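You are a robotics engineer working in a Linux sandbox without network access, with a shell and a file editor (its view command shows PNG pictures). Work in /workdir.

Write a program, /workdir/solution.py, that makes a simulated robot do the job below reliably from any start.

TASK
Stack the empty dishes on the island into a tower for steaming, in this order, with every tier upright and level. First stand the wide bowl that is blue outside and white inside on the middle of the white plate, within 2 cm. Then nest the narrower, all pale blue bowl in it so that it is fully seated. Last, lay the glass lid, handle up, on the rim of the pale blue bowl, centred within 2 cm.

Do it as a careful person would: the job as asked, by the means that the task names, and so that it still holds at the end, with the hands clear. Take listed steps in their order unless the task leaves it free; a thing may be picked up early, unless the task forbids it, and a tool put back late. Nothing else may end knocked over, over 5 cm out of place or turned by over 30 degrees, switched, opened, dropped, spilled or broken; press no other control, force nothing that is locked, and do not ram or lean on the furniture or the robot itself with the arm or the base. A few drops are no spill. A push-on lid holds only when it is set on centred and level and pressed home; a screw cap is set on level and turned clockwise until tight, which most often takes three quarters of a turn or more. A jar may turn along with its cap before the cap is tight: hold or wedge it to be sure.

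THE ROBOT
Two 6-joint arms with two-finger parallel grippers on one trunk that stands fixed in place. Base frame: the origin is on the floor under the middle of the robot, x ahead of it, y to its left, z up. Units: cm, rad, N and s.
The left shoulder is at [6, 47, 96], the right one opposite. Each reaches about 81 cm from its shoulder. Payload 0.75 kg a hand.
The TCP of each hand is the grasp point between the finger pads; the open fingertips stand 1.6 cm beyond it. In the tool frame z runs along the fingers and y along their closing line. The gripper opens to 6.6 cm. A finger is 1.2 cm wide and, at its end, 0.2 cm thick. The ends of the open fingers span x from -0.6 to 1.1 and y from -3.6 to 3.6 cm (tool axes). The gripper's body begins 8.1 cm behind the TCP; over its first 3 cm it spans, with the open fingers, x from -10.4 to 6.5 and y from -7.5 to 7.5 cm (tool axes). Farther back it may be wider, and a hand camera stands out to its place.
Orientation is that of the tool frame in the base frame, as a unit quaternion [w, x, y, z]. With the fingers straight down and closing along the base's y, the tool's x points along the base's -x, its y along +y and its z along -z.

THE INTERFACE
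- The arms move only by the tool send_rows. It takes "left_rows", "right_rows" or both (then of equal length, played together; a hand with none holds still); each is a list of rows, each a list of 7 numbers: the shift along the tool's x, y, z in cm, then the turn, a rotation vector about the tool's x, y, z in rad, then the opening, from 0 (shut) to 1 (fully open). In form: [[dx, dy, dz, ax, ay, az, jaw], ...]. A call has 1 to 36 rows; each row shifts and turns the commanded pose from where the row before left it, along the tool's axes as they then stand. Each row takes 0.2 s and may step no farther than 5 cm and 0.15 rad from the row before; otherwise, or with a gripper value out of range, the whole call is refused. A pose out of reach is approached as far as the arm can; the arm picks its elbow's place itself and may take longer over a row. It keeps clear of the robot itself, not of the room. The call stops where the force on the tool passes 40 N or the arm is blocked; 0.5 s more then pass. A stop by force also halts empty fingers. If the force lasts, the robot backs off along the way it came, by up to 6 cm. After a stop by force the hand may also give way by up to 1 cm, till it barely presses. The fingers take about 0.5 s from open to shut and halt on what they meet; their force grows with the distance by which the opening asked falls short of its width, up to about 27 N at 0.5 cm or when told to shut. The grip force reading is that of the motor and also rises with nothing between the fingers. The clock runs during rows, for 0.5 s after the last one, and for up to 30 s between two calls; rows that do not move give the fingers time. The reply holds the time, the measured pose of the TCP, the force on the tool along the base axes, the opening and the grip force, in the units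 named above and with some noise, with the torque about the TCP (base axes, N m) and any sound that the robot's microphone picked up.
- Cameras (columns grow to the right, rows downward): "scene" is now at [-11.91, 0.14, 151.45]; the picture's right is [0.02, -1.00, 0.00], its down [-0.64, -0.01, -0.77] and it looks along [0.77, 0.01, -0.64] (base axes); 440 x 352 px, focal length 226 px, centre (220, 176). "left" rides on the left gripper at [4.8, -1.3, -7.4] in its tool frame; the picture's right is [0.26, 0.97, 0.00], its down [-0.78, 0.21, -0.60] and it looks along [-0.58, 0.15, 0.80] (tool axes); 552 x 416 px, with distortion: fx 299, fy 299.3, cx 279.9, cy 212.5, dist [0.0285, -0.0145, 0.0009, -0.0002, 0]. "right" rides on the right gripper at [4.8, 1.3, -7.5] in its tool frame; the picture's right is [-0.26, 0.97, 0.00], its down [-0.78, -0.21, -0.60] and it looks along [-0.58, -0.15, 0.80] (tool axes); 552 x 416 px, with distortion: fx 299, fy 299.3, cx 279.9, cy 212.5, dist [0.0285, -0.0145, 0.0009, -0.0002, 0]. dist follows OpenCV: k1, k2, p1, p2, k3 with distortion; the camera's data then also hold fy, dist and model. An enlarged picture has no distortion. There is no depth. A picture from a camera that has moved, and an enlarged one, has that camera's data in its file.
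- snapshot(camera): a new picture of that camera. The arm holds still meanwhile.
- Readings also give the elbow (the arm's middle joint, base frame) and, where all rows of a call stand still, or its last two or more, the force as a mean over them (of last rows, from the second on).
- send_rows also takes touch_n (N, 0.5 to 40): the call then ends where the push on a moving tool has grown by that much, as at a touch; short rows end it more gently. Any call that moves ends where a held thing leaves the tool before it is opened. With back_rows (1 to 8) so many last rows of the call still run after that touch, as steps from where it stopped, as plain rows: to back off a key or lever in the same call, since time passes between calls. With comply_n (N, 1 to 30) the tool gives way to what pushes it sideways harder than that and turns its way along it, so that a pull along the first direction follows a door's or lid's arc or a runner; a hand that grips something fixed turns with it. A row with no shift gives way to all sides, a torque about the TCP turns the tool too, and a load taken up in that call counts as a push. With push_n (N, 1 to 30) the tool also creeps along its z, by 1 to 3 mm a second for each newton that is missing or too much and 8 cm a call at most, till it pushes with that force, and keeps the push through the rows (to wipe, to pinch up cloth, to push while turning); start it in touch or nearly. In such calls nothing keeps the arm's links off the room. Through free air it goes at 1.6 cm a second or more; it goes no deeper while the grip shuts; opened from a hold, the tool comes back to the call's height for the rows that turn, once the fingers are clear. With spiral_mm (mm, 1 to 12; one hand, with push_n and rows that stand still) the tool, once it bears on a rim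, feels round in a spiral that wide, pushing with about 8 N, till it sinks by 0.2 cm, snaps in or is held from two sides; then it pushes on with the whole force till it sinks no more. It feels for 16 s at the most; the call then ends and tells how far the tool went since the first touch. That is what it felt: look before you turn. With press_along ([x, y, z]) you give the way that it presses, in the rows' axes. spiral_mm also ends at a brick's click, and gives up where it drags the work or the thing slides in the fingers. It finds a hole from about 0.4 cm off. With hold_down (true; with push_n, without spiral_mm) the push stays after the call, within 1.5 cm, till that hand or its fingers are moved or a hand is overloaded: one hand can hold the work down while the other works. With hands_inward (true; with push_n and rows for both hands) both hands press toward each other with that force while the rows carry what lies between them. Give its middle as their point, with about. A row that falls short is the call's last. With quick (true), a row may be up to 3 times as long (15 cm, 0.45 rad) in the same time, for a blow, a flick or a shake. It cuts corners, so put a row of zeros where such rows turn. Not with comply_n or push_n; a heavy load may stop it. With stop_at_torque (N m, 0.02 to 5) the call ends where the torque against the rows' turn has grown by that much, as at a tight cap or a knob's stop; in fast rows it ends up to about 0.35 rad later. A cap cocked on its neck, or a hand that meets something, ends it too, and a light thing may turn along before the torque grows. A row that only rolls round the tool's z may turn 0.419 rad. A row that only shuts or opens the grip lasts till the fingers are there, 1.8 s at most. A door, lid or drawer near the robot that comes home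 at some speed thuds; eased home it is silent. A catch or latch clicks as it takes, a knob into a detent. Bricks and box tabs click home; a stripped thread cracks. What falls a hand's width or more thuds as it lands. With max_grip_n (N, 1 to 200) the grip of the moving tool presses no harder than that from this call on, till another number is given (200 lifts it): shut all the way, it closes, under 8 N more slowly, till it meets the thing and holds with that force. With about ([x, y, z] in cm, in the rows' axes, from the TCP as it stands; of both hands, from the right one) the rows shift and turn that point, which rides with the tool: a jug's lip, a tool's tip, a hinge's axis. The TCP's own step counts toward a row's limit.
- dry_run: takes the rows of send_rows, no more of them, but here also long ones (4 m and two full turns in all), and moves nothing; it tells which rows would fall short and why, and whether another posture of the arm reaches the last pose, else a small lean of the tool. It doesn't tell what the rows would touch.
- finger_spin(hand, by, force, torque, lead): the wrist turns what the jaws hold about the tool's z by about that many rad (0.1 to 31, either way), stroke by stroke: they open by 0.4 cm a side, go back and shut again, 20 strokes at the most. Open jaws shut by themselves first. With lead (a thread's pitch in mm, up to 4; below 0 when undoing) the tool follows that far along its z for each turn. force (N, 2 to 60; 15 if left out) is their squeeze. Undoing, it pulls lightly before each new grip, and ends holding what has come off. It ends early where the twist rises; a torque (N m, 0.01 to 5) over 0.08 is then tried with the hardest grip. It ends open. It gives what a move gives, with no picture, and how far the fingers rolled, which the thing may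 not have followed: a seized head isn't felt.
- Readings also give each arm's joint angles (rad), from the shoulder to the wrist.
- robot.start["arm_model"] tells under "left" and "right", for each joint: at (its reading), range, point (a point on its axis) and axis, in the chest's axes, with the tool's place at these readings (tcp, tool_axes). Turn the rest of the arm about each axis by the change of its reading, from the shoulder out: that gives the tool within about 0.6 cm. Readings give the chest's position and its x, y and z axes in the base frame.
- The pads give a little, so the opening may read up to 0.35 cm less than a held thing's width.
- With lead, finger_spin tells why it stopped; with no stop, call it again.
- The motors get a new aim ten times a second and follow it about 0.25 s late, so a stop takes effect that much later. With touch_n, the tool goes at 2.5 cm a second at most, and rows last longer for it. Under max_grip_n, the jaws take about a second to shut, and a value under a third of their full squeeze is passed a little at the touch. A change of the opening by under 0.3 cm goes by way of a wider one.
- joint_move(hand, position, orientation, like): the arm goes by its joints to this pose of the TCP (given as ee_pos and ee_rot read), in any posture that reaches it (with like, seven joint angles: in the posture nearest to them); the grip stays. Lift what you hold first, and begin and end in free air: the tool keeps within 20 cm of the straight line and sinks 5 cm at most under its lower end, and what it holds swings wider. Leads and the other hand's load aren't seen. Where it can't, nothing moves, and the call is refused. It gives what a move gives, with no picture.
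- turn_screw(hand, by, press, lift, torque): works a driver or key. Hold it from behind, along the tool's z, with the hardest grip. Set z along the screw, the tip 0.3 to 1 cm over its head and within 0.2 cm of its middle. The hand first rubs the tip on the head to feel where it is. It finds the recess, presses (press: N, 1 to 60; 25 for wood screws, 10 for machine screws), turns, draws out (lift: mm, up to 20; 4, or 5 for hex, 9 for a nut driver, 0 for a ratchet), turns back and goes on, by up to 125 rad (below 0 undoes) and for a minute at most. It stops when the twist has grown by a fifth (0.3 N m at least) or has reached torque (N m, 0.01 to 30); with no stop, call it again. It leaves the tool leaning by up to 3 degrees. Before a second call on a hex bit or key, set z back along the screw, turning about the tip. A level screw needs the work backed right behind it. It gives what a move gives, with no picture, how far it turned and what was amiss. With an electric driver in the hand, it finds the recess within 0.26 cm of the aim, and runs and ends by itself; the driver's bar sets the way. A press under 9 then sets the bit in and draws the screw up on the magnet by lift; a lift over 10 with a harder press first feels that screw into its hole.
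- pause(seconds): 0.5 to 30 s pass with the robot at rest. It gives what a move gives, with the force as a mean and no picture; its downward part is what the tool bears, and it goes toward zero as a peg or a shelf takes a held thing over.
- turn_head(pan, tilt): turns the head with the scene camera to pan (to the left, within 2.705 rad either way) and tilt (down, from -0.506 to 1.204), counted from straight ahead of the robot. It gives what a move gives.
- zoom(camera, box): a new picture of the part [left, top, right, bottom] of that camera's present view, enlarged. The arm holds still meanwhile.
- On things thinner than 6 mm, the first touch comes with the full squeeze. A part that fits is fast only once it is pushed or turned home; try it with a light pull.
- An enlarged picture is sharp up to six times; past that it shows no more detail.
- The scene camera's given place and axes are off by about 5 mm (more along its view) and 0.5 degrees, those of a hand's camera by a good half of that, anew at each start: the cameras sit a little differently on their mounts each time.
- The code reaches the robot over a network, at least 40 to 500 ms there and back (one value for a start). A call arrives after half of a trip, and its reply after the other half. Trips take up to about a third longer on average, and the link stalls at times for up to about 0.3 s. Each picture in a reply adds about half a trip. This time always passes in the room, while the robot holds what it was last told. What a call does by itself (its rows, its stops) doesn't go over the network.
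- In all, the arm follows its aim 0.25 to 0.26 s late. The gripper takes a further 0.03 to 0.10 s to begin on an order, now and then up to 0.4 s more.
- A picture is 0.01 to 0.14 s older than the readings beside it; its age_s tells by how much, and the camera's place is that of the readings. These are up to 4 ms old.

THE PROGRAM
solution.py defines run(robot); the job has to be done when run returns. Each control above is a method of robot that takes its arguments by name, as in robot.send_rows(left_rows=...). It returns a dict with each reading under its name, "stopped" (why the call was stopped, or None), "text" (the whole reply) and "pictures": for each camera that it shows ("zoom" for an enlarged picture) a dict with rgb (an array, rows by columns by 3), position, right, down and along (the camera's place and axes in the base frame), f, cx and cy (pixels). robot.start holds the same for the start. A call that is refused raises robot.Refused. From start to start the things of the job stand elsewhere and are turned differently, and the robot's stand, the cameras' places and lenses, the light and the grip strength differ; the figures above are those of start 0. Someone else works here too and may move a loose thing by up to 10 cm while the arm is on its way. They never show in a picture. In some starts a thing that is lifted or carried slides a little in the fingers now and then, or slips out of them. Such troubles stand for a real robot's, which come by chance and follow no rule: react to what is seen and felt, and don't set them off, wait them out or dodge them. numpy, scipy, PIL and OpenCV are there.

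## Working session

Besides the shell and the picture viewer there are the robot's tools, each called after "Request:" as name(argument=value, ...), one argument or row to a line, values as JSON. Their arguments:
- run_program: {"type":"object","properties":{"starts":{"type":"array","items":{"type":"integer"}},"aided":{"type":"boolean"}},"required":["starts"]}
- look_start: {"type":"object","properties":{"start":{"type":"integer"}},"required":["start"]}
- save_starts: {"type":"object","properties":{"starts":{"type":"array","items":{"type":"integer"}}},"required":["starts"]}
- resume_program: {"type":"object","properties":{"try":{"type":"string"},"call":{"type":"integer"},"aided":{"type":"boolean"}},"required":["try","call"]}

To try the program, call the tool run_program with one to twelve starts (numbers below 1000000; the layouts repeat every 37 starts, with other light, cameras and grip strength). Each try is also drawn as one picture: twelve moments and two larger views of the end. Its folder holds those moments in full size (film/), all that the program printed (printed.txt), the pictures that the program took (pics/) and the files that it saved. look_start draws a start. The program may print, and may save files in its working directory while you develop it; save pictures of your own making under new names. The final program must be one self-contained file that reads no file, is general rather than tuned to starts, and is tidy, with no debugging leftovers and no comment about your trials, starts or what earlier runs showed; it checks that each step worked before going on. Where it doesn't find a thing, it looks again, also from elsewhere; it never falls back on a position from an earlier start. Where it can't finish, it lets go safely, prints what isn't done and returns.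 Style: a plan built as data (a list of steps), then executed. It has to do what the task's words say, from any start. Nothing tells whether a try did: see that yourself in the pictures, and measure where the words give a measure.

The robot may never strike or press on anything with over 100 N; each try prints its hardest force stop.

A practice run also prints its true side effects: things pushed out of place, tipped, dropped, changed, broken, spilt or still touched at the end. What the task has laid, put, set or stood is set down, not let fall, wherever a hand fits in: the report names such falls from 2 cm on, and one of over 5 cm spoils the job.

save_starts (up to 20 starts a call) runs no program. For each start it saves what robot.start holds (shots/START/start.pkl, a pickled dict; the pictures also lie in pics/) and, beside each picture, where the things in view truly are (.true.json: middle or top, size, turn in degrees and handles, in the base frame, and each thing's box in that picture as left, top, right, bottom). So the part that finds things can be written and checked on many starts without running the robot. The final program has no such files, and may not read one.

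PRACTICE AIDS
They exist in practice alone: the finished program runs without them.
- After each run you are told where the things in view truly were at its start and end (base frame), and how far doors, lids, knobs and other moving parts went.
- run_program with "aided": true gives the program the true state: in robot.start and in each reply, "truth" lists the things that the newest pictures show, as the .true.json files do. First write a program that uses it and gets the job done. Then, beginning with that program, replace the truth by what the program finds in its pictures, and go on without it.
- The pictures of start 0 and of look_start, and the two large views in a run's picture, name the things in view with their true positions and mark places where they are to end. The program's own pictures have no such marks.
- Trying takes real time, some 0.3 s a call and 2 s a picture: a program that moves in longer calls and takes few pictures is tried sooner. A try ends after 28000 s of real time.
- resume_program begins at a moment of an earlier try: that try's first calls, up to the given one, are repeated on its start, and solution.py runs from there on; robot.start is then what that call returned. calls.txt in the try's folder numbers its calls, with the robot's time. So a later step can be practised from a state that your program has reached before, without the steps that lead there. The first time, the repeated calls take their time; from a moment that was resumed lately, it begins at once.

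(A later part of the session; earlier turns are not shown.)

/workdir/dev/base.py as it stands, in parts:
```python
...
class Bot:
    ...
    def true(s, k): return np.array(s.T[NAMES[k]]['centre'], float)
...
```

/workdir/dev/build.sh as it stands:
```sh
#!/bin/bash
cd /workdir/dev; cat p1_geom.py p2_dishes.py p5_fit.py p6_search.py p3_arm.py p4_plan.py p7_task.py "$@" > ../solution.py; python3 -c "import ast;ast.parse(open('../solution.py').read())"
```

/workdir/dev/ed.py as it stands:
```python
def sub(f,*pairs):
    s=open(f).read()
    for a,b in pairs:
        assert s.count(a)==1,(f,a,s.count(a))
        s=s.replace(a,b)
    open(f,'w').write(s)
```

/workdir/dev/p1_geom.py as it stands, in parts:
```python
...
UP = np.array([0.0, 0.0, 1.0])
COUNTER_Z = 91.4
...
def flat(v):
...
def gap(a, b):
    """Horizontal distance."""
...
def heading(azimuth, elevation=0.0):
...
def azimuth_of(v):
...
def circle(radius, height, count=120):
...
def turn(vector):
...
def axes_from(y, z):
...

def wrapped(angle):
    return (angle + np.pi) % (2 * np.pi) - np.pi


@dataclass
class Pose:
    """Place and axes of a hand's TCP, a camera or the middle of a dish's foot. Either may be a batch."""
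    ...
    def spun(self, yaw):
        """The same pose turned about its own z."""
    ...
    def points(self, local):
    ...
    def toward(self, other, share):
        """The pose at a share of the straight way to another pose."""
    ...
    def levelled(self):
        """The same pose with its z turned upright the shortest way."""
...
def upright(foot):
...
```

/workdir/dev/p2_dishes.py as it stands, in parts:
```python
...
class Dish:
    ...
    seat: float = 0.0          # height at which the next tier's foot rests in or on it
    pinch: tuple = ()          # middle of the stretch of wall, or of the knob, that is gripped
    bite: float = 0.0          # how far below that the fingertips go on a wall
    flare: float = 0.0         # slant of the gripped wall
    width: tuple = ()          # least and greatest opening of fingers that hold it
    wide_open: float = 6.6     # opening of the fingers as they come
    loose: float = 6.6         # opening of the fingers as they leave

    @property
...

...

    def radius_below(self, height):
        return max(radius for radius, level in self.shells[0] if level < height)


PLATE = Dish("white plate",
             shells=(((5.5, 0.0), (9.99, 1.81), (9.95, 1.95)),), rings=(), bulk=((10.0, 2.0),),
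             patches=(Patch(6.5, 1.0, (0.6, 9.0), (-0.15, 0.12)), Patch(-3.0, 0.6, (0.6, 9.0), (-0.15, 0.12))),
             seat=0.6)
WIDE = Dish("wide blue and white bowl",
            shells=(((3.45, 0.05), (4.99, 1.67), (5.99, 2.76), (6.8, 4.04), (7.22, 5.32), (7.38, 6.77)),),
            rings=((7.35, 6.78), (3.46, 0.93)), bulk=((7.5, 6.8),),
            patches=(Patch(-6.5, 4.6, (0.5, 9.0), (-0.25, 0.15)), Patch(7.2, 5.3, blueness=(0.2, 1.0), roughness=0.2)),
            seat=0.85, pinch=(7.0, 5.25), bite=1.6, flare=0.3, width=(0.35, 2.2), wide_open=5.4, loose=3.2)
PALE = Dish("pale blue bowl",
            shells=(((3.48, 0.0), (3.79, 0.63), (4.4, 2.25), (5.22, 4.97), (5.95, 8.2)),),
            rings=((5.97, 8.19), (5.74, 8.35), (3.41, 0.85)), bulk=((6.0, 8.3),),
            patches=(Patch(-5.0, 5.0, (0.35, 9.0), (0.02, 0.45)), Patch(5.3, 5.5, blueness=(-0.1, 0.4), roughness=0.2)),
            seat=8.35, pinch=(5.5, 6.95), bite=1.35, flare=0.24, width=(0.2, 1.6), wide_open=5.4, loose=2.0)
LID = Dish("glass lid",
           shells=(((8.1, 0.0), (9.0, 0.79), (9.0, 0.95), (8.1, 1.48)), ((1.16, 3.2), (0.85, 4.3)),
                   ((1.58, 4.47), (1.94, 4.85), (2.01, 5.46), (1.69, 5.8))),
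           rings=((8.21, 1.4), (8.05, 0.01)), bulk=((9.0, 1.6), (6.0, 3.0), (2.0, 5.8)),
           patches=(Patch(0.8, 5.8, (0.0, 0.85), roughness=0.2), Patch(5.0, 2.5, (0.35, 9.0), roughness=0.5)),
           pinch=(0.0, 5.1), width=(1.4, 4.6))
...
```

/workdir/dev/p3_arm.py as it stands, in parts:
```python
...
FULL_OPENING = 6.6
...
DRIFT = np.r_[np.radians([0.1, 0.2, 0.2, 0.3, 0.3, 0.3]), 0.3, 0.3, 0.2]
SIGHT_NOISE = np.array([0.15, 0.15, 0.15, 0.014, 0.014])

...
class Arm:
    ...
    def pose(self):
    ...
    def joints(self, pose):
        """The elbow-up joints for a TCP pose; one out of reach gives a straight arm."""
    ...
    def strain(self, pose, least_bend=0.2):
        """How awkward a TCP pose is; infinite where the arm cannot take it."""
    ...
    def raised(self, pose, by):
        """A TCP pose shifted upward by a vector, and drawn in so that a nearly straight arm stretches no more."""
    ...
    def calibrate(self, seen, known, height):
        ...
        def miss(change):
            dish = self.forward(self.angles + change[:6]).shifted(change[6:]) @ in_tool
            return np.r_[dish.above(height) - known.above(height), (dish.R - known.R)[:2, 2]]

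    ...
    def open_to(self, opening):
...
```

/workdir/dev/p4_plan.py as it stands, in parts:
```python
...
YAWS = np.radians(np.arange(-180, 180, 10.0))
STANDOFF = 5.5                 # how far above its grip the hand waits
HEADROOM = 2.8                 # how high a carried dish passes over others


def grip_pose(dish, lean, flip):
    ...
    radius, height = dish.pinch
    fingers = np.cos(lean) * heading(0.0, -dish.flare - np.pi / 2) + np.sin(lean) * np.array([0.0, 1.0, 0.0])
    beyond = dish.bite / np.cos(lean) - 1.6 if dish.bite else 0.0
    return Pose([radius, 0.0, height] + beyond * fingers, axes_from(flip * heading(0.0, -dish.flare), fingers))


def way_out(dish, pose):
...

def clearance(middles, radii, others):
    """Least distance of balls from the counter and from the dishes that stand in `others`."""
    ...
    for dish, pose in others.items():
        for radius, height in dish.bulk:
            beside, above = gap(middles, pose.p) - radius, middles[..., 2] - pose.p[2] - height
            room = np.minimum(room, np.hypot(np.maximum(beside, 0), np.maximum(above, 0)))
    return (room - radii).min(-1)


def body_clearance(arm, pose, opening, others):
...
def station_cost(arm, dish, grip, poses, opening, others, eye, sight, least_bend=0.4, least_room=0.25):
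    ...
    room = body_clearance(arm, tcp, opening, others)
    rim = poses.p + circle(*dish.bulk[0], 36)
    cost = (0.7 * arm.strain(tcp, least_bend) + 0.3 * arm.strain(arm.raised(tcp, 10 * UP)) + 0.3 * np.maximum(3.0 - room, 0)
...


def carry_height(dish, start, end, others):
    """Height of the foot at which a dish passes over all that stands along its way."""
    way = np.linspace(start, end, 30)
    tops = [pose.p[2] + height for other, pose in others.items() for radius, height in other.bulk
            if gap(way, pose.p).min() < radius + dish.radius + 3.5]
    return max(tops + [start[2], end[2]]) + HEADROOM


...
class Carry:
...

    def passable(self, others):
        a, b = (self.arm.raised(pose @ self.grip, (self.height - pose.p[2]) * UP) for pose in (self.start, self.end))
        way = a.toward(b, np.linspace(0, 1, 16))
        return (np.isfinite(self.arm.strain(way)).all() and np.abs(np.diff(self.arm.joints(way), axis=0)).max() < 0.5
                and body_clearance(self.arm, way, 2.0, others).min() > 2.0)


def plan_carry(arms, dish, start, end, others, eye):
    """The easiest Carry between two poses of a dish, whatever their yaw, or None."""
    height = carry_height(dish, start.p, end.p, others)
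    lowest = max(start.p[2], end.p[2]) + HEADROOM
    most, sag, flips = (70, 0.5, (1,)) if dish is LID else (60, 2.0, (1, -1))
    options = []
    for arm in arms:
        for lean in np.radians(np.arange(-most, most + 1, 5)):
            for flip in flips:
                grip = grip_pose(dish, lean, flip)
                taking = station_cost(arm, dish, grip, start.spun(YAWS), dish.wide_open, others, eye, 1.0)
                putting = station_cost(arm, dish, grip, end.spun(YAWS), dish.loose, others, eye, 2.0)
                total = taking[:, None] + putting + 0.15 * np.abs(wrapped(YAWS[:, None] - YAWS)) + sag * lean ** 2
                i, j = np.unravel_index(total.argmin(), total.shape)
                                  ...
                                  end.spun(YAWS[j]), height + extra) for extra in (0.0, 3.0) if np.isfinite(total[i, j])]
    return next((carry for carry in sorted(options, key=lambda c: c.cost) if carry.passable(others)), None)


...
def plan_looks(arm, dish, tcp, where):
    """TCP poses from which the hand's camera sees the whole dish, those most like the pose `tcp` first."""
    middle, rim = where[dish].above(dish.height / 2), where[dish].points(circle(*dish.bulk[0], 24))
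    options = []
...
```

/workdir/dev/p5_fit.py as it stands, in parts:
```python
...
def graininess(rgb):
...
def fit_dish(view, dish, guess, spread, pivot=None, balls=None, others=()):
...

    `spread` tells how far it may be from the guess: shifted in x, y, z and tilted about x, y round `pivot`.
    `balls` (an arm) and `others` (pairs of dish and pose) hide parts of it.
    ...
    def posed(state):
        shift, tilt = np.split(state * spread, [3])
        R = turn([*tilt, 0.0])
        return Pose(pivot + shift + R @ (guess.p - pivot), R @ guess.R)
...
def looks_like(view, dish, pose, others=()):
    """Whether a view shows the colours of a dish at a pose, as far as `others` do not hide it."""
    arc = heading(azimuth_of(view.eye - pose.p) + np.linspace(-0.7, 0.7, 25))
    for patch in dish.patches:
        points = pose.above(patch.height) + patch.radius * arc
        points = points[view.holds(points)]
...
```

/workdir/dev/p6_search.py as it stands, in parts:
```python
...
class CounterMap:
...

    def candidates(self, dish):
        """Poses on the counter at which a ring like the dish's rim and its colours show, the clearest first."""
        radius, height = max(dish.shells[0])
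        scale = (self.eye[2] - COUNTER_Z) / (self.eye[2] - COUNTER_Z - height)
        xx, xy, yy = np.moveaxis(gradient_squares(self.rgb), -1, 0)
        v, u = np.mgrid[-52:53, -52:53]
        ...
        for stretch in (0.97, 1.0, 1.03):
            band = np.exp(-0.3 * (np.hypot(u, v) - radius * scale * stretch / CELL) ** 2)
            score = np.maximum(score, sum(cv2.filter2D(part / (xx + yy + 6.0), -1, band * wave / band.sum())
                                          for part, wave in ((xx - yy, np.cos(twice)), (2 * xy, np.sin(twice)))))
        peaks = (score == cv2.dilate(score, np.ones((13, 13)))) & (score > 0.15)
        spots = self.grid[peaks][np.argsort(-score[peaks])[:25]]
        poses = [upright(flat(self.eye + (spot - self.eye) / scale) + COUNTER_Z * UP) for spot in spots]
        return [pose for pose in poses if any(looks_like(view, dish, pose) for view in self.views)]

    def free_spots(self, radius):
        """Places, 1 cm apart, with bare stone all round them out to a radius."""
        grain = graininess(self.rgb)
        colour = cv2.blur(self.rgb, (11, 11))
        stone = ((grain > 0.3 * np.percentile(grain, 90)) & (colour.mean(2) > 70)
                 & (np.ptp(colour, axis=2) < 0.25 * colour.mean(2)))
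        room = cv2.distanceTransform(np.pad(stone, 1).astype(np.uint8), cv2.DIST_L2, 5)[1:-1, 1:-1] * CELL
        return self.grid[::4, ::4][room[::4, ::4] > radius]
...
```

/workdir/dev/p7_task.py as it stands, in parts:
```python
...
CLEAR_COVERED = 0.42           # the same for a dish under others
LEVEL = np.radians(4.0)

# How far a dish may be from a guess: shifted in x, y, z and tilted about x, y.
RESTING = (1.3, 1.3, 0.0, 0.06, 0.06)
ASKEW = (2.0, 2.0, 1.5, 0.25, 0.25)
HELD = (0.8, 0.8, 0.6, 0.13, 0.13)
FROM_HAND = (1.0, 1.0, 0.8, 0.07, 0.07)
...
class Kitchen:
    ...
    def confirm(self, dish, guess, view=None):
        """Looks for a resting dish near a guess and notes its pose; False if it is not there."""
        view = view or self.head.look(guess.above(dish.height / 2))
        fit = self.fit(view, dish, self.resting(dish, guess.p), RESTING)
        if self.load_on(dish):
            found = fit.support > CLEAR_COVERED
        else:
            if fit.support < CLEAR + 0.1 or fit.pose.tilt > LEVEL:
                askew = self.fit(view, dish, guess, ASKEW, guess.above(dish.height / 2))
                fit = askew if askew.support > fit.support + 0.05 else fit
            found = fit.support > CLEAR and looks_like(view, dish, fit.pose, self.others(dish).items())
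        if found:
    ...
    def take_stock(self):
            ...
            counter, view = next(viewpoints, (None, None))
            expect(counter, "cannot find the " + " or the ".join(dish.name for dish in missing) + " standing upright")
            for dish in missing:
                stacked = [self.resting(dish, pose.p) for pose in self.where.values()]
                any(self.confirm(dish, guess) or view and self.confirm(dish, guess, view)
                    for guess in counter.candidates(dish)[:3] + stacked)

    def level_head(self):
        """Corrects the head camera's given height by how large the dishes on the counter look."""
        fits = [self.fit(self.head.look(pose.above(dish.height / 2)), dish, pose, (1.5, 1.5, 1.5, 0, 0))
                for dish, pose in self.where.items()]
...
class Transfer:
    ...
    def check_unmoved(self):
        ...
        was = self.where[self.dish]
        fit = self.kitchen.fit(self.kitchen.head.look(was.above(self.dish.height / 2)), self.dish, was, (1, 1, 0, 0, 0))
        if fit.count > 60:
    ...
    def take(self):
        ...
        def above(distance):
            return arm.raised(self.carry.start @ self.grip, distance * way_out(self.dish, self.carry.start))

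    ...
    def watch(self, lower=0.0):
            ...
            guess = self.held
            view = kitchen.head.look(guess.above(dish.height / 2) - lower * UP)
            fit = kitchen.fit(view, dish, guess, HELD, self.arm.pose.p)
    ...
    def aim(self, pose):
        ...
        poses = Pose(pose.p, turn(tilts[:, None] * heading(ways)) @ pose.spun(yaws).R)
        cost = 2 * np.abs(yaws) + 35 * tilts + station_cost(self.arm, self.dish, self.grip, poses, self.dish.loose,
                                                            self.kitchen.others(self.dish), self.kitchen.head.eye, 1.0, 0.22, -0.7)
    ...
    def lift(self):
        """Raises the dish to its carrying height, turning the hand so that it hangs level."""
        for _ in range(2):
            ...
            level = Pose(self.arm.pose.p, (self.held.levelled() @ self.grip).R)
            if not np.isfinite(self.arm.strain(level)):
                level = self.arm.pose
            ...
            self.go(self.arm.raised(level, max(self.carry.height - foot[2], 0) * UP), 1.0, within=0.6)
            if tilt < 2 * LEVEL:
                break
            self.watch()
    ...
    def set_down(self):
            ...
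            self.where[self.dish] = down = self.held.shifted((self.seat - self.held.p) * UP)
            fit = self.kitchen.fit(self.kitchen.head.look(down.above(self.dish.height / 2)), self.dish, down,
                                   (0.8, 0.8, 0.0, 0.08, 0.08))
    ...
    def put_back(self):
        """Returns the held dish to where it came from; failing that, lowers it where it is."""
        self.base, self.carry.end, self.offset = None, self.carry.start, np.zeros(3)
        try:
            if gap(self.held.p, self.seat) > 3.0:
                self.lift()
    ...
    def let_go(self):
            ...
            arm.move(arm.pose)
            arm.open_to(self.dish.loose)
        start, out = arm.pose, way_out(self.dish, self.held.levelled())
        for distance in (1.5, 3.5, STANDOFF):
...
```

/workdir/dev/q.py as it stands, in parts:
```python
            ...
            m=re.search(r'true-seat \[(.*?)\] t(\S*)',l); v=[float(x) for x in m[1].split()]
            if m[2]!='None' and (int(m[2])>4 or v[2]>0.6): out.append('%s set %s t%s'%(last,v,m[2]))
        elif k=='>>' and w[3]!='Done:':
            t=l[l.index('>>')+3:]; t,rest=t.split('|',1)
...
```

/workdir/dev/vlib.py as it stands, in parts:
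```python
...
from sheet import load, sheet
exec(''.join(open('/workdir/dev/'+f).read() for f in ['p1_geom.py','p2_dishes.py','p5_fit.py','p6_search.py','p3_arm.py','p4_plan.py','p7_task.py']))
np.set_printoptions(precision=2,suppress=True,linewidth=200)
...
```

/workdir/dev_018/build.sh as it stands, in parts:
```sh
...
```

View /workdir/pics/z.png

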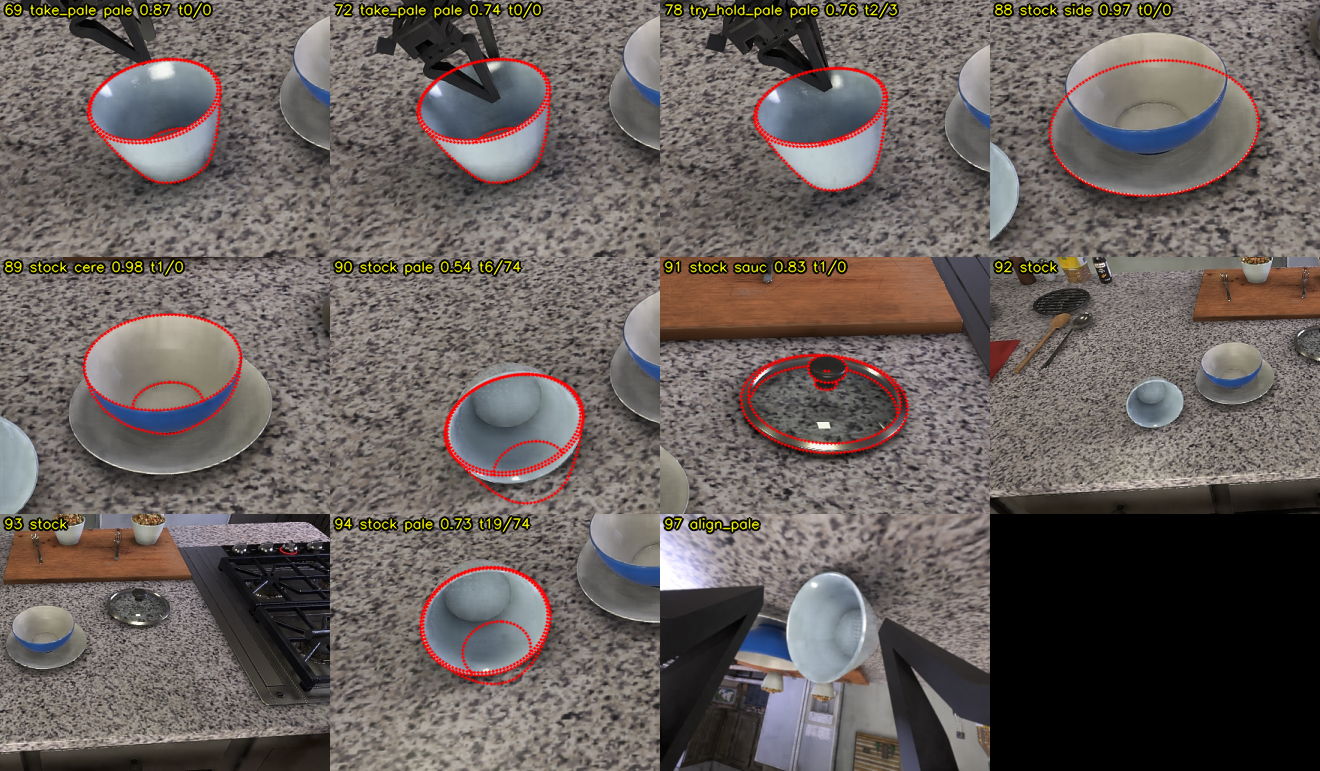

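```bash
cd /workdir/dev; mkdir -p ../dev_033; cp p[1-7]_*.py ../dev_033/; cat > /tmp/e.py <<'EOF'
from ed import sub
sub('p2_dishes.py',
('''    pinch: tuple = ()          # middle of the stretch of wall, or of the knob, that is gripped
    bite: float = 0.0          # how far below that the fingertips go on a wall
''','''    pinch: tuple = ()          # top of the wall, or middle of the knob, that is gripped
    bite: float = 0.0          # how far down a wall the fingertips go at most
'''),
('''    loose: float = 6.6         # opening of the fingers as they leave
''','''    loose: float = 6.6         # how much they open to leave it
    on_side: tuple = ()        # tilt and height of the foot's middle if it can lie on its side
'''),
('''        return max(radius for radius, level in self.shells[0] if level < height)
''','''        return max(radius for radius, level in self.shells[0] if level < height)

    def middle(self, pose):
        return pose.above(self.height / 2)

    def cylinders(self, pose):
        """Middle of the top, and radius, of upright cylinders that hold it at a pose."""
        slant = np.sin(pose.tilt)
        return [(flat(pose.above(height / 2)) + (pose.above(height)[2] + slant * radius) * UP,
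                 np.hypot(radius, slant * height / 2)) for radius, height in self.bulk]

    def lying(self, middle):
        """Its poses on its side on the counter, pointing all ways from a place."""
        if not self.on_side:
            return []
        tilt, height = self.on_side
        turns = [turn(azimuth * UP) @ turn([tilt, 0.0, 0.0]) for azimuth in np.radians(np.arange(0, 360, 30))]
        return [Pose(flat(middle - self.height / 2 * R[:, 2]) + (COUNTER_Z + height) * UP, R) for R in turns]
'''),
('pinch=(7.0, 5.25), bite=1.6, flare=0.3, width=(0.35, 2.2), wide_open=5.4, loose=3.2','pinch=(7.47, 6.78), bite=3.2, flare=0.3, width=(0.35, 2.2), wide_open=5.4, loose=2.2'),
('pinch=(5.5, 6.95), bite=1.35, flare=0.24, width=(0.2, 1.6), wide_open=5.4, loose=2.0','pinch=(5.82, 8.26), bite=3.7, flare=0.24, width=(0.2, 1.7), wide_open=5.4, loose=1.2,\n            on_side=(1.29, 3.5)'),
)
sub('p5_fit.py',
('shifted in x, y, z and tilted about x, y round `pivot`','shifted in x, y, z and tilted about its own x, y round `pivot`'),
('R = turn([*tilt, 0.0])','R = turn(guess.R[:, :2] @ tilt)'),
('''    arc = heading(azimuth_of(view.eye - pose.p) + np.linspace(-0.7, 0.7, 25))
''','''    arc = heading(azimuth_of((view.eye - pose.p) @ pose.R) + np.linspace(-0.7, 0.7, 25))
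'''),
('points = pose.above(patch.height) + patch.radius * arc','points = pose.points(patch.radius * arc + patch.height * UP)'),
)
sub('p6_search.py',
('''    def candidates(self, dish):
        """Poses on the counter at which a ring like the dish's rim and its colours show, the clearest first."""
        radius, height = max(dish.shells[0])
        scale = (self.eye[2] - COUNTER_Z) / (self.eye[2] - COUNTER_Z - height)
''','''    def scale(self, height):
        """How much larger things at a height show than on the counter."""
        return (self.eye[2] - COUNTER_Z) / (self.eye[2] - COUNTER_Z - height)

    def peaks(self, score, least, height):
        """Upright poses on the counter under what shows at the peaks of a score and lies at a height, the best first."""
        peaks = (score == cv2.dilate(score, np.ones((13, 13)))) & (score > least)
        spots = self.grid[peaks][np.argsort(-score[peaks])[:25]]
        return [upright(flat(self.eye + (spot - self.eye) / self.scale(height)) + COUNTER_Z * UP) for spot in spots]

    def rims(self, dish):
        """Poses at which a ring like the dish's rim and its colours show."""
        radius, height = max(dish.shells[0])
'''),
('radius * scale * stretch','radius * self.scale(height) * stretch'),
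('''        peaks = (score == cv2.dilate(score, np.ones((13, 13)))) & (score > 0.15)
        spots = self.grid[peaks][np.argsort(-score[peaks])[:25]]
        poses = [upright(flat(self.eye + (spot - self.eye) / scale) + COUNTER_Z * UP) for spot in spots]
        return [pose for pose in poses if any(looks_like(view, dish, pose) for view in self.views)]

    def free_spots(self, radius):
        """Places, 1 cm apart, with bare stone all round them out to a radius."""
        grain = graininess(self.rgb)
        colour = cv2.blur(self.rgb, (11, 11))
        stone = ((grain > 0.3 * np.percentile(grain, 90)) & (colour.mean(2) > 70)
                 & (np.ptp(colour, axis=2) < 0.25 * colour.mean(2)))
''','''        return [pose for pose in self.peaks(score, 0.15, height) if any(looks_like(view, dish, pose) for view in self.views)]

    def pale_patches(self):
        """Poses at which a smooth, pale blue patch of a bowl's size shows."""
        red, _, blue = np.moveaxis(cv2.blur(self.rgb, (5, 5)), -1, 0)
        pale = (self.smooth & (blue > 1.02 * red) & (blue < 2 * red) & (blue > 80)).astype(np.float32)
        return self.peaks(cv2.GaussianBlur(pale, (0, 0), 3.5 / CELL) - cv2.GaussianBlur(pale, (0, 0), 7.0 / CELL), 0.1, 5.0)

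    @cached_property
    def smooth(self):
        grain = graininess(self.rgb)
        return grain <= 0.3 * np.percentile(grain, 90)

    def free_spots(self, radius):
        """Places, 1 cm apart, with bare stone all round them out to a radius."""
        colour = cv2.blur(self.rgb, (11, 11))
        stone = ~self.smooth & (colour.mean(2) > 70) & (np.ptp(colour, axis=2) < 0.25 * colour.mean(2))
'''),
)
sub('p3_arm.py',
('SIGHT_NOISE = np.array([0.15, 0.15, 0.15, 0.014, 0.014])','SIGHT_NOISE = np.repeat([0.15, 0.014], 3)'),
('(dish.R - known.R)[:2, 2]]','(dish.R - known.R)[:, 2]]'),
)
sub('p4_plan.py',
('''HEADROOM = 2.8                 # how high a carried dish passes over others
''','''HEADROOM = 2.8                 # how high a carried dish passes over others
ON_WALL = 3.9                  # a longer stretch of the fingers on a curved wall twists the bowl round
'''),
('''    fingers = np.cos(lean) * heading(0.0, -dish.flare - np.pi / 2) + np.sin(lean) * np.array([0.0, 1.0, 0.0])
    beyond = dish.bite / np.cos(lean) - 1.6 if dish.bite else 0.0
    return Pose([radius, 0.0, height] + beyond * fingers, axes_from(flip * heading(0.0, -dish.flare), fingers))
''','''    down = heading(0.0, -dish.flare - np.pi / 2)
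    fingers = np.cos(lean) * down + np.sin(lean) * np.array([0.0, 1.0, 0.0])
    half = min(dish.bite / np.cos(lean), ON_WALL) / 2
    inward = half * np.cos(lean) * down + (half - 1.6) * fingers if dish.bite else np.zeros(3)
    return Pose([radius, 0.0, height] + inward, axes_from(flip * heading(0.0, -dish.flare), fingers))
'''),
('''def clearance(middles''','''def backed_off(arm, dish, pose, grip, distance):
    """TCP pose at a distance from its grip on a dish at a pose."""
    return arm.raised(pose @ grip, distance * way_out(dish, pose))


def clearance(middles'''),
('''        for radius, height in dish.bulk:
            beside, above = gap(middles, pose.p) - radius, middles[..., 2] - pose.p[2] - height
''','''        for top, radius in dish.cylinders(pose):
            beside, above = gap(middles, top) - radius, middles[..., 2] - top[2]
'''),
('rim = poses.p + circle(*dish.bulk[0], 36)','rim = poses.points(circle(*dish.bulk[0], 36))'),
('''    way = np.linspace(start, end, 30)
    tops = [pose.p[2] + height for other, pose in others.items() for radius, height in other.bulk
            if gap(way, pose.p).min() < radius + dish.radius + 3.5]
    return max(tops + [start[2], end[2]]) + HEADROOM
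''','''    way = np.linspace(start.p, end.p, 30)
    tops = [top[2] for other, pose in others.items() for top, radius in other.cylinders(pose)
            if gap(way, top).min() < radius + dish.radius + 3.5]
    return max(tops + [start.p[2], end.p[2]]) + HEADROOM + 3.5 * np.sin(start.tilt)
'''),
('''    def passable(self, others):
        a, b = (self.arm.raised(pose @ self.grip, (self.height - pose.p[2]) * UP) for pose in (self.start, self.end))
        way = a.toward(b, np.linspace(0, 1, 16))
        return (np.isfinite(self.arm.strain(way)).all() and np.abs(np.diff(self.arm.joints(way), axis=0)).max() < 0.5
                and body_clearance(self.arm, way, 2.0, others).min() > 2.0)
''','''    def passable(self, dish, others):
        arm = self.arm
        a, b = (arm.raised(pose @ self.grip, (self.height - pose.p[2]) * UP) for pose in (self.start, self.end))
        way = a.toward(b, np.linspace(0, 1, 16))
        waiting = backed_off(arm, dish, self.start, self.grip, STANDOFF)
        return (np.isfinite(arm.strain(way)).all() and np.abs(np.diff(arm.joints(way), axis=0)).max() < 0.5
                and body_clearance(arm, way, 2.0, others).min() > 2.0
                and np.isfinite(arm.strain(waiting)) and body_clearance(arm, waiting, dish.wide_open, others) > 1.0)
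'''),
('height = carry_height(dish, start.p, end.p, others)','height = carry_height(dish, start, end, others)'),
('''    options = []
    for arm in arms:
        for lean''','''    starts, ends = start.spun(YAWS), end.spun(YAWS)
    turning = np.arccos(np.clip((np.einsum("iab,jab->ij", starts.R, ends.R) - 1) / 2, -1, 1))
    options = []
    for arm in arms:
        for lean'''),
('dish, grip, start.spun(YAWS), dish.wide_open','dish, grip, starts, dish.wide_open'),
('dish, grip, end.spun(YAWS), dish.loose,','dish, grip, ends, dish.loose + 0.9,'),
('0.15 * np.abs(wrapped(YAWS[:, None] - YAWS))','0.15 * turning'),
('if carry.passable(others)','if carry.passable(dish, others)'),
('middle, rim = where[dish].above(dish.height / 2),','middle, rim = dish.middle(where[dish]),'),
)
sub('p1_geom.py',('''def wrapped(angle):
    return (angle + np.pi) % (2 * np.pi) - np.pi


''',''))
sub('p7_task.py',
('''LEVEL = np.radians(4.0)
''','''SURE = 0.75                    # support that leaves no room for a rival fit
LEVEL = np.radians(4.0)
TIPPED = np.radians(55.0)
'''),
('shifted in x, y, z and tilted about x, y.','shifted in x, y, z and tilted about its own x, y.'),
('''HELD = (''','''LYING = (2.0, 2.0, 0.2, 0.04, 0.2)
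HELD = ('''),
('''        view = view or self.head.look(guess.above(dish.height / 2))
        fit = self.fit(view, dish, self.resting(dish, guess.p), RESTING)
        if self.load_on(dish):
            found = fit.support > CLEAR_COVERED
        else:
            if fit.support < CLEAR + 0.1 or fit.pose.tilt > LEVEL:
                askew = self.fit(view, dish, guess, ASKEW, guess.above(dish.height / 2))
                fit = askew if askew.support > fit.support + 0.05 else fit
            found''','''        middle = dish.middle(guess)
        view = view or self.head.look(middle)
        fit = self.fit(view, dish, self.resting(dish, middle), RESTING)
        if self.load_on(dish):
            found = fit.support > CLEAR_COVERED
        else:
            if fit.support < CLEAR + 0.1 or fit.pose.tilt > LEVEL:
                askew = self.fit(view, dish, guess, ASKEW, middle)
                fit = askew if askew.support > fit.support + 0.05 and askew.pose.p[2] > COUNTER_Z - 0.7 else fit
            if fit.support < SURE or fit.pose.tilt > LEVEL:
                lying = [self.fit(view, dish, pose, LYING, dish.middle(pose)) for pose in dish.lying(middle)]
                fit = max([rival for rival in lying if rival.support > SURE] + [fit], key=lambda f: f.support)
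            found'''),
('''                any(self.confirm(dish, guess) or view and self.confirm(dish, guess, view)
                    for guess in counter.candidates(dish)[:3] + stacked)''','''                patches = counter.pale_patches()[:3] if dish is PALE else []
                any(self.confirm(dish, guess) or view and self.confirm(dish, guess, view)
                    for guess in counter.rims(dish)[:3] + patches + stacked)'''),
(''' + " standing upright")''',''')'''),
('self.head.look(pose.above(dish.height / 2)), dish, pose, (1.5','self.head.look(dish.middle(pose)), dish, pose, (1.5'),
('self.kitchen.head.look(was.above(self.dish.height / 2))','self.kitchen.head.look(self.dish.middle(was))'),
('return arm.raised(self.carry.start @ self.grip, distance * way_out(self.dish, self.carry.start))','return backed_off(arm, self.dish, self.carry.start, self.grip, distance)'),
('guess.above(dish.height / 2) - lower * UP','dish.middle(guess) - lower * UP'),
('self.grip, poses, self.dish.loose,','self.grip, poses, self.dish.loose + 0.9,'),
('''turning the hand so that it hangs level."""''','''turning the hand so that it hangs level unless it lay on its side."""'''),
('''            if not np.isfinite(self.arm.strain(level)):''','''            if tilt > TIPPED or not np.isfinite(self.arm.strain(level)):'''),
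('self.kitchen.head.look(down.above(self.dish.height / 2))','self.kitchen.head.look(self.dish.middle(down))'),
('''        """Returns the held dish to where it came from; failing that, lowers it where it is."""
        self.base, self.carry.end, self.offset = None, self.carry.start, np.zeros(3)
''','''        """Stands the held dish where it came from; failing that, lowers it where it is."""
        place = self.kitchen.resting(self.dish, self.dish.middle(self.carry.start)).p
        self.base, self.carry.end, self.offset = None, Pose(place, self.carry.start.levelled().R), np.zeros(3)
'''),
('if gap(self.held.p, self.seat) > 3.0:','if gap(self.held.p, self.seat) > 3.0 or self.held.tilt > TIPPED:'),
('arm.open_to(self.dish.loose)','arm.open_to(min(arm.width + self.dish.loose, FULL_OPENING))'),
('way_out(self.dish, self.held.levelled())','way_out(self.dish, self.held if self.held.tilt > TIPPED else self.held.levelled())'),
)
EOF
PYTHONPATH=. python3 /tmp/e.py && ./build.sh xspy.py; grep -n "height / 2" p*.py | grep -v _old; cat > t_lie.py <<'EOF'
from vlib import *
L=load('../runs/033_start108')
rb=types.SimpleNamespace(start=pickle.load(open('../shots/34/start.pkl','rb')))
k=Kitchen(rb)
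for a in k.arms: a.reading=[e for e in L if e['n']==94][0]['r']
E={e['n']:e for e in L}
k.where={d:upright(tfoot(E[94],d)) for d in (PLATE,WIDE,LID)}
cm=CounterMap([V(E[92]),V(E[93])]); print([p.p for p in cm.pale_patches()]); print([p.p for p in cm.rims(PALE)])
for n,g in ((90,upright([45.6,24.2,91.4])),(94,cm.pale_patches()[0])):
    t=time.time(); print(k.confirm(PALE,g,V(E[n])),time.time()-t); p=k.where.pop(PALE); print(PALE.middle(p)-E[n]['T'][TRUE[PALE]]['centre'],np.degrees(p.tilt),p.R[:,2])
    print([round(k.fit(V(E[n]),PALE,q,LYING,PALE.middle(q)).support,2) for q in PALE.lying(g.p)])
EOF
python3 t_lie.py
```

```text
p2_dishes.py:44:        return pose.above(self.height / 2)
p2_dishes.py:49:        return [(flat(pose.above(height / 2)) + (pose.above(height)[2] + slant * radius) * UP,
p2_dishes.py:50:                 np.hypot(radius, slant * height / 2)) for radius, height in self.bulk]
p2_dishes.py:58:        return [Pose(flat(middle - self.height / 2 * R[:, 2]) + (COUNTER_Z + height) * UP, R) for R in turns]
p7_task.py:299:            view = self.watch(lower=height / 2)
[array([41.35, 21.95, 91.4 ]), array([ 90.37, -44.7 ,  91.4 ]), array([44.33,  5.23, 91.4 ])]
[array([39.51, 20.85, 91.4 ]), array([41.45, 23.65, 91.4 ])]
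True 3.6726953983306885
[-0.08 -0.3  -0.27] 74.76028372517092 [-0.89 -0.37  0.26]
[0.32, 0.18, 0.46, 0.22, 0.39, 0.4, 0.24, 0.24, 0.31, 0.89, 0.89, 0.35]
True 3.4958441257476807
[-0.1  -0.32 -0.24] 74.9543891297571 [-0.89 -0.37  0.26]
[0.77, 0.29, 0.46, 0.45, 0.39, 0.45, 0.27, 0.28, 0.91, 0.91, 0.9, 0.9]
```

```bash
cd /workdir/dev; cat > t_lie2.py <<'EOF'
from vlib import *
from multiprocessing import Pool
def job(s):
    T={}
    for c in ['scene','left','right']:
        for t in json.load(open(f'../shots/{s}/pics/000_{c}.true.json'))['things']: T[t['name']]=t
    rb=types.SimpleNamespace(start=pickle.load(open(f'../shots/{s}/start.pkl','rb')))
    k=Kitchen(rb); k.where={d:upright([*T[n]['centre'][:2],COUNTER_Z]) for d,n in TRUE.items()}
    k.where[WIDE]=k.resting(WIDE,k.where[PLATE].p); p0=k.where[PALE].p; o=[]
    for pose in PALE.lying(p0):
        k.where[PALE]=pose
        c=k.plan(PALE,pose,k.resting(PALE,k.where[WIDE].p))
        a=[k.plan(PALE,pose,upright(q)) for q in (p0,[38,12,COUNTER_Z])]
        o.append('/'.join('%.0f'%x.cost if x else '-' for x in [c]+a).rjust(7))
    return '%2d %s %s'%(s,p0[:2],' '.join(o))
if __name__=='__main__':
    print([int(np.degrees(azimuth_of(p.R[:,2]))) for p in PALE.lying(np.zeros(3))])
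    for l in Pool(8).map(job,[0,1,2,4,6,20,32,34]): print(l)
EOF
nproc; time python3 t_lie2.py;  python3 t_plan.py | cut -d'|' -f1,2 | grep -E "lean-?[ ]?(5[05]|60)|NONE"
```

```text
2
[-90, -60, -30, 0, 29, 60, 90, 120, 149, 180, -149, -120]
 0 [58.  23.3]   6/2/2   -/-/-   -/-/-   -/-/-   5/3/3   5/1/1   6/1/1   6/1/1   6/1/1   6/1/1   6/1/1   5/2/1
 1 [53.  28.6]   4/1/1   5/3/3   -/-/-   6/5/5   4/2/2   4/1/1   4/1/1   5/1/1   5/1/1   5/1/1   4/1/1   4/1/1
 2 [41.9 25. ]   2/1/2   3/2/2   4/3/3   3/2/2   2/1/1   2/1/1   2/1/1   2/1/1   2/1/1   2/1/1   2/1/1   2/1/1
 4 [36.5 25. ]   2/1/2   3/2/2   4/3/3   2/2/2   2/1/1   2/1/1   2/1/1   2/1/1   2/1/1   2/1/1   2/1/1   2/1/1
 6 [43.  11.2]   3/3/3   2/3/2   5/5/5   5/2/2   5/1/1   5/1/1   5/1/1   6/1/1   4/1/1   3/1/1   3/1/1   3/2/2
20 [43.  11.6]   2/3/3   4/4/3   7/6/6   4/2/2   4/1/1   4/1/1   4/1/1   4/1/1   4/1/1   2/1/1   2/1/1   2/2/2
32 [43.  34.1]   2/1/1   3/2/2   3/2/3   3/2/3   2/1/2   2/1/1   2/1/1   2/1/1   2/1/1   2/1/1   2/1/1   2/1/1
34 [46.2 25. ]   3/1/2   3/3/3   5/4/4   3/2/2   2/1/1   2/1/1   2/1/1   2/1/1   3/1/1   3/1/1   3/1/1   3/1/1
0 NONE | l 5.2 lean-60 b1.40>0.80 L40.1>50.1 
1 l 5.0 lean 55 b0.76>0.91 L51.0>48.4 | l 4.1 lean-55 b1.71>0.85 L33.3>49.0 
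11 l 3.6 lean-55 b0.83>0.86 L50.2>47.3 | l 1.8 lean-20 b1.64>0.83 L29.8>44.4 
15 l 5.3 lean-60 b0.74>0.99 L51.6>46.0 | l 1.5 lean-15 b1.56>0.81 L30.6>43.9 
21 l 6.7 lean 60 b0.70>0.98 L52.1>48.1 | l 4.0 lean-55 b1.71>0.86 L33.5>48.8 
26 r 8.8 lean 60 b1.58>0.51 L37.4>53.6 | l 6.0 lean-60 b1.40>0.73 L40.1>50.9 
real	0m38.330s
user	1m15.545s
sys	0m0.114s
```

```bash
cd /workdir/dev; cat > xtip.py <<'EOF'

def lay_down(kitchen):
    rng=np.random.default_rng(int(abs(SPY.start['left_ee_pos'][1]*1000+SPY.start['pictures']['scene']['rgb'].sum()))%100000)
    was=kitchen.where[PALE]
    for _ in range(20):
        end=PALE.lying(was.p+flat(rng.normal(0,2.5,3))+[-2,2,0])[rng.integers(12)]
        c=kitchen.plan(PALE,was,end)
        if c and c.cost<6 and gap(PALE.middle(end),kitchen.where[PLATE].p)>18: break
    c.height+=4
    SPY.say('>>','laying down, azimuth %.0f'%np.degrees(azimuth_of(end.R[:,2])),'|')
    Transfer(kitchen,PALE,c,None,False).run()
    kitchen.where[PALE]=was
    kitchen.take_stock()
    SPY.say('>>','found tilt %.0f az %.0f'%(np.degrees(kitchen.where[PALE].tilt),np.degrees(azimuth_of(kitchen.where[PALE].R[:,2]))),'| true tilt',SPY.tilt(PALE))
PLAN.insert(3,('lay down',lay_down)); del PLAN[-1]
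EOF
./build.sh xspy.py xtip.py
```

```text
(no output)
```

Request:
run_program(
  starts=[117,113],
  aided=true,
)

```text
start 117: the program ran to its end; ended at 173 s after 139 calls; force stops 0; side effects: none; picture: runs/034_start117/film.png
truly, at the start (base frame, cm): cereal bowl middle [35.4, -34.5, 94.8], turned -3.0 degrees; side plate middle [54.8, -6.7, 92.4], turned 89.0 degrees; pale blue serving bowl middle [43.0, 11.2, 95.6], turned -90.0 degrees; spare bowl top [35.4, -34.5, 92.2], turned -3.0 degrees; saucepan lid middle [63.9, -32.2, 94.3], turned 19.0 degrees; vent key middle [33.1, -45.2, 92.0], slid to -0.0 (shut 0.0, open 0.2)
truly, at the end (base frame, cm): cereal bowl middle [54.7, -6.4, 95.4], turned 3.0 degrees; side plate middle [54.8, -6.7, 92.4], turned 89.0 degrees; pale blue serving bowl middle [54.7, -6.3, 97.0], turned 171.0 degrees; saucepan lid middle [63.9, -32.2, 94.3], turned 19.0 degrees; near burner grate middle [46.8, -72.1, 94.1], turned -90.0 degrees; skillet middle [43.3, -72.4, 100.5], turned 100.0 degrees
truly, parts that move: vent key slides from 0 (shut) to 2 (open) mm: -0 at the start, -0 to -0 on the way, -0 at the end; island spoon drawer slides from 0 (shut) to 360 (open) mm: 0 at the start, 0 to 0 on the way, 0 at the end; downdraft vent slides from 0 (shut) to 200 (open) mm: -0 at the start, -0 to -0 on the way, -0 at the end; island utensil drawer slides from 0 (shut) to 360 (open) mm: 0 at the start, 0 to 0 on the way, 0 at the end

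start 113: the program ran to its end; ended at 179 s after 153 calls; force stops 0; side effects: none; picture: runs/034_start113/film.png
truly, at the start (base frame, cm): cereal bowl middle [37.9, -13.0, 94.8], turned -90.0 degrees; side plate middle [48.9, 5.0, 92.4], turned -90.0 degrees; pale blue serving bowl middle [41.9, 25.0, 95.6], turned -90.0 degrees; spare bowl top [37.9, -13.0, 92.2], turned -90.0 degrees; saucepan lid middle [63.0, -19.4, 94.3], turned -155.0 degrees; vent key middle [38.1, -45.2, 92.0], slid to -0.0 (shut 0.0, open 0.2)
truly, at the end (base frame, cm): cereal bowl middle [48.5, 4.6, 95.4], turned -96.0 degrees; side plate middle [48.9, 5.0, 92.4], turned -90.0 degrees; pale blue serving bowl middle [48.7, 4.5, 97.0], turned -81.0 degrees; spare bowl top [48.5, 4.6, 92.8], turned -96.0 degrees; saucepan lid middle [63.0, -19.4, 94.3], turned -155.0 degrees; near burner grate middle [51.8, -72.1, 94.1], turned -90.0 degrees; skillet middle [48.3, -72.4, 100.5], turned 100.0 degrees
truly, parts that move: vent key slides from 0 (shut) to 2 (open) mm: -0 at the start, -0 to -0 on the way, -0 at the end; island spoon drawer slides from 0 (shut) to 360 (open) mm: 0 at the start, 0 to 0 on the way, 0 at the end; island utensil drawer slides from 0 (shut) to 360 (open) mm: 0 at the start, 0 to 0 on the way, 0 at the end
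```

```bash
cd /workdir; for s in 117 113; do sed -n '/laying/,$p' runs/034_start$s/log.txt | cut -c1-190; done
```

```text
59 59s >> laying down, azimuth -150 |
63 65s   align    pale left cost 1.4 lean 25 bend 1.21>1.83/L37>30 bias [ 0.   0.2  0.1 -0.8 -0.2  0.3] | P0.90/305 P0.94/378
73 78s   take     pale w 0.56 moved [-0.3  0.1  0.2] t4 | P0.91/294 P0.88/275
73 78s   draw_in  pale w 0.56 true-seat [-1.   -4.98 -3.25] t4 est [-0.9 -4.9 -3.5] t0 drawn 0.3 | 
75 80s   try_hold pale w 0.55 true-seat [-1.   -4.78 -0.15] t3 est [-1.16 -4.56 -0.27] t4 slid -0.0 | P0.86/251
76 82s   lift     pale w 0.55 true-seat [-1.1  -4.68  3.15] t0 est [-1.19 -4.42  3.01] t1 slid -0.0 sag 4 | 
77 88s   SLID bring_pale [0.1 0.3 0.8] h 3.0 t 74 w 0.55 since 7.9s
78 88s   bring    pale w 0.55 true-seat [-3.1  -1.98 -0.45] t74 est [-3.41 -1.8  -0.43] t74 | P0.86/244
83 94s   press    pale w 0.55 true-seat [-3.   -2.38 -2.95] t74 est [-3.4  -1.85 -1.52] t74 | P0.87/253
84 94s   set_down pale w 0.55 true-seat [-3.   -2.38 -2.95] t74 est [-3.3  -2.13 -3.01] t74 | P0.84/255
92 107s   let_go   pale w 6.57 true-seat [-2.8  -2.98 -3.05] t74 est [-3.3  -2.13 -3.01] t74 | 
96 107s STOCK side[0.1 0.2 0. ] t0/0 cere[-0.   0.2  0. ] t0/0 pale[3.3 2.3 3.1] t75/74 sauc[0.3 0.2 0. ] t0/0 | S0.96/94 C0.99/236 P0.43/359 P0.71/353 P0.32/283 P0.21/236 P0.25/250 P0.42/27
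96 107s >> found tilt 75 az -149 | true tilt 74
96 107s >> Done: lay down |  
100 118s   align    pale right cost 2.8 lean -25 bend 1.07>0.79/L47>45 bias [-0.3 -0.1 -0.2  1.2  0.6  1.7] | P0.83/289 P0.87/391
110 132s   take     pale w 0.69 moved [ 0.1 -0.2  0. ] t74 | P0.85/323 P0.83/286
110 132s   draw_in  pale w 0.69 true-seat [-13.9  19.4  -1. ] t74 est [-14.17  19.57  -0.94] t75 drawn 0.2 | 
113 135s   try_hold pale w 0.69 true-seat [-13.9  19.4   2.5] t74 est [-14.26  19.33   2.69] t74 slid -0.1 | P0.76/284
117 138s   lift     pale w 0.68 true-seat [-14.   19.4   9.4] t74 est [-14.13  19.42   9.32] t74 slid 0.1 sag 2 | P0.70/298 P0.71/298 P0.75/298
120 149s   bring    pale w 0.66 true-seat [-5.2 -4.3 12.3] t3 est [-4.98 -4.27 12.2 ] t3 | P0.90/172 C0.97/181
126 159s   press    pale w 0.66 true-seat [0.  0.1 0. ] t2 est [-0.33 -0.24  1.64] t0 | P0.91/157
127 159s   set_down pale w 0.66 true-seat [0.  0.1 0. ] t2 est [ 0.04  0.11 -0.  ] t1 | P0.86/161
135 171s   let_go   pale w 6.59 true-seat [0.  0.1 0. ] t0 est [ 0.04  0.11 -0.  ] t1 | 
139 171s STOCK side[0.1 0.2 0. ] t0/0 cere[0.1 0.3 0. ] t0/0 pale[-0.1  0.2  0. ] t0/0 sauc[0.3 0.2 0. ] t0/0 | S0.96/95 C0.90/144 P0.98/248 L0.79/275
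139 171s >> Done: nest the pale bowl in the wide bowl |  
139 171s END side[54.8 -6.7 91.4]t0 cere[54.7 -6.4 92. ]t0 pale[54.7  -6.3  92.85]t0 sauc[ 63.9 -32.2  91.4]t0
66 68s >> laying down, azimuth -30 |
70 75s   align    pale left cost 2.7 lean -55 bend 1.55>1.19/L33>34 bias [-0.3 -0.2 -0.2  1.7  0.5 -2.1] | P0.92/311 P0.82/254
81 89s   take     pale w 0.86 moved [-0.1  0.3  0.2] t5 | P0.89/311 P0.80/274
81 89s   draw_in  pale w 0.86 true-seat [ 8.48 -4.03 -3.25] t5 est [ 8.31 -4.5  -3.5 ] t0 drawn 0.3 | 
83 90s   try_hold pale w 0.79 true-seat [ 8.58 -4.03 -0.35] t4 est [ 8.23 -4.18 -0.28] t4 slid -0.2 | P0.73/264 P0.73/264
84 92s   lift     pale w 0.79 true-seat [ 8.68 -3.73  2.65] t0 est [ 8.25 -4.    2.77] t0 slid -0.2 sag 5 | 
85 99s   SLID bring_pale [-0.6 -0.2  1. ] h 2.5 t 65 w 0.5 since 8.5s
88 101s >> pale blue bowl: its place is out of reach | P0.74/219 P0.74/243 P0.76/235 side[48.9  5.  91.4]t0 cere[48.3  4.8 92. ]t0 pale[37.1  27.3  93.95]t65 sauc[ 63.  -19.4  91.4]t0
92 103s   lift     pale w 0.52 true-seat [-4.54  2.47  2.55] t65 est [-6.28  0.96  4.9 ] t58 slid -1.3 sag 20 | P0.73/233 P0.76/233 P0.76/231
102 121s   put_back pale w 0.54 true-seat [ 2.86 -1.63  0.45] t10 est [-0.02  0.21  6.15] t0 | P0.49/263 P0.31/318 P0.53/262 P0.26/325 P0.49/263 P0.25/348 P0.53/261 P0.27/322
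110 133s   let_go   pale w 6.57 true-seat [ 2.56 -1.23  0.05] t0 est [-0.02  0.21  6.15] t0 | 
114 133s STOCK side[-0.2 -0.2  0. ] t0/0 cere[-0.2 -0.1  0. ] t0/0 pale[-0.3 -0.2 -0. ] t0/0 sauc[-0.5 -0.3  0. ] t0/0 | S0.95/104 C0.99/258 P0.92/301 L0.76/311
114 133s >> found tilt 0 az 0 | true tilt 0
114 133s >> Done: lay down |  
118 138s   align    pale left cost 1.4 lean -10 bend 1.53>0.79/L31>44 bias [-0.2 -0.2 -0.2  1.7  0.9 -2.1] | P0.88/293 P0.89/342
128 150s   take     pale w 0.38 moved [-0.1  0.   0. ] t0 | P0.91/299 P0.80/272
128 150s   draw_in  pale w 0.38 true-seat [-4.2 18.8 -1.4] t0 est [-4.18 18.73 -1.45] t0 drawn 0.1 | 
130 152s   try_hold pale w 0.63 true-seat [-4.3 18.8  0.8] t4 est [-4.45 18.76  0.88] t5 slid 0.2 | P0.82/288
131 154s   lift     pale w 0.36 true-seat [-4.5 18.6  8.1] t1 est [-4.54 18.59  8.63] t0 slid 0.2 sag 4 | 
133 157s   bring    pale w 0.36 true-seat [-3.7  2.8  8.4] t1 est [-3.88  2.78  8.44] t1 | P0.82/271 C0.96/162
140 166s   press    pale w 0.36 true-seat [0.3 0.  0. ] t2 est [-0.51  0.41  1.36] t0 | P0.84/244
141 166s   set_down pale w 0.36 true-seat [0.2 0.  0. ] t2 est [ 0.11 -0.16 -0.  ] t1 | P0.86/241
149 178s   let_go   pale w 6.55 true-seat [ 0.2 -0.1  0. ] t0 est [ 0.11 -0.16 -0.  ] t1 | 
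153 178s STOCK side[-0.2 -0.2  0. ] t0/0 cere[-0.2 -0.2  0. ] t0/0 pale[-0.5 -0.2  0. ] t0/0 sauc[-0.5 -0.3  0. ] t0/0 | S0.93/104 C0.86/165 P0.95/271 L0.76/311
153 178s >> Done: nest the pale bowl in the wide bowl |  
153 178s END side[48.9  5.  91.4]t0 cere[48.5  4.6 92. ]t0 pale[48.7   4.5  92.85]t0 sauc[ 63.  -19.4  91.4]t0
```

```bash
cd /workdir/dev; cat > /tmp/e.py <<'EOF'
from ed import sub
sub('p7_task.py',('            if tilt < 2 * LEVEL:\n','            if not 2 * LEVEL < tilt < TIPPED:\n'))
sub('q.py',("        elif k=='>>' and w[3]!='Done:':","        elif k=='>>' and w[3] in('laying','found'): out.append(l[:60])\n        elif k=='>>' and w[3]!='Done:':"),
("if m[2]!='None' and (int(m[2])>4","if m[2]!='None' and int(m[2])<55 and (int(m[2])>4"))
EOF
PYTHONPATH=. python3 /tmp/e.py; ./build.sh xspy.py xtip.py
```

```text
(no output)
```

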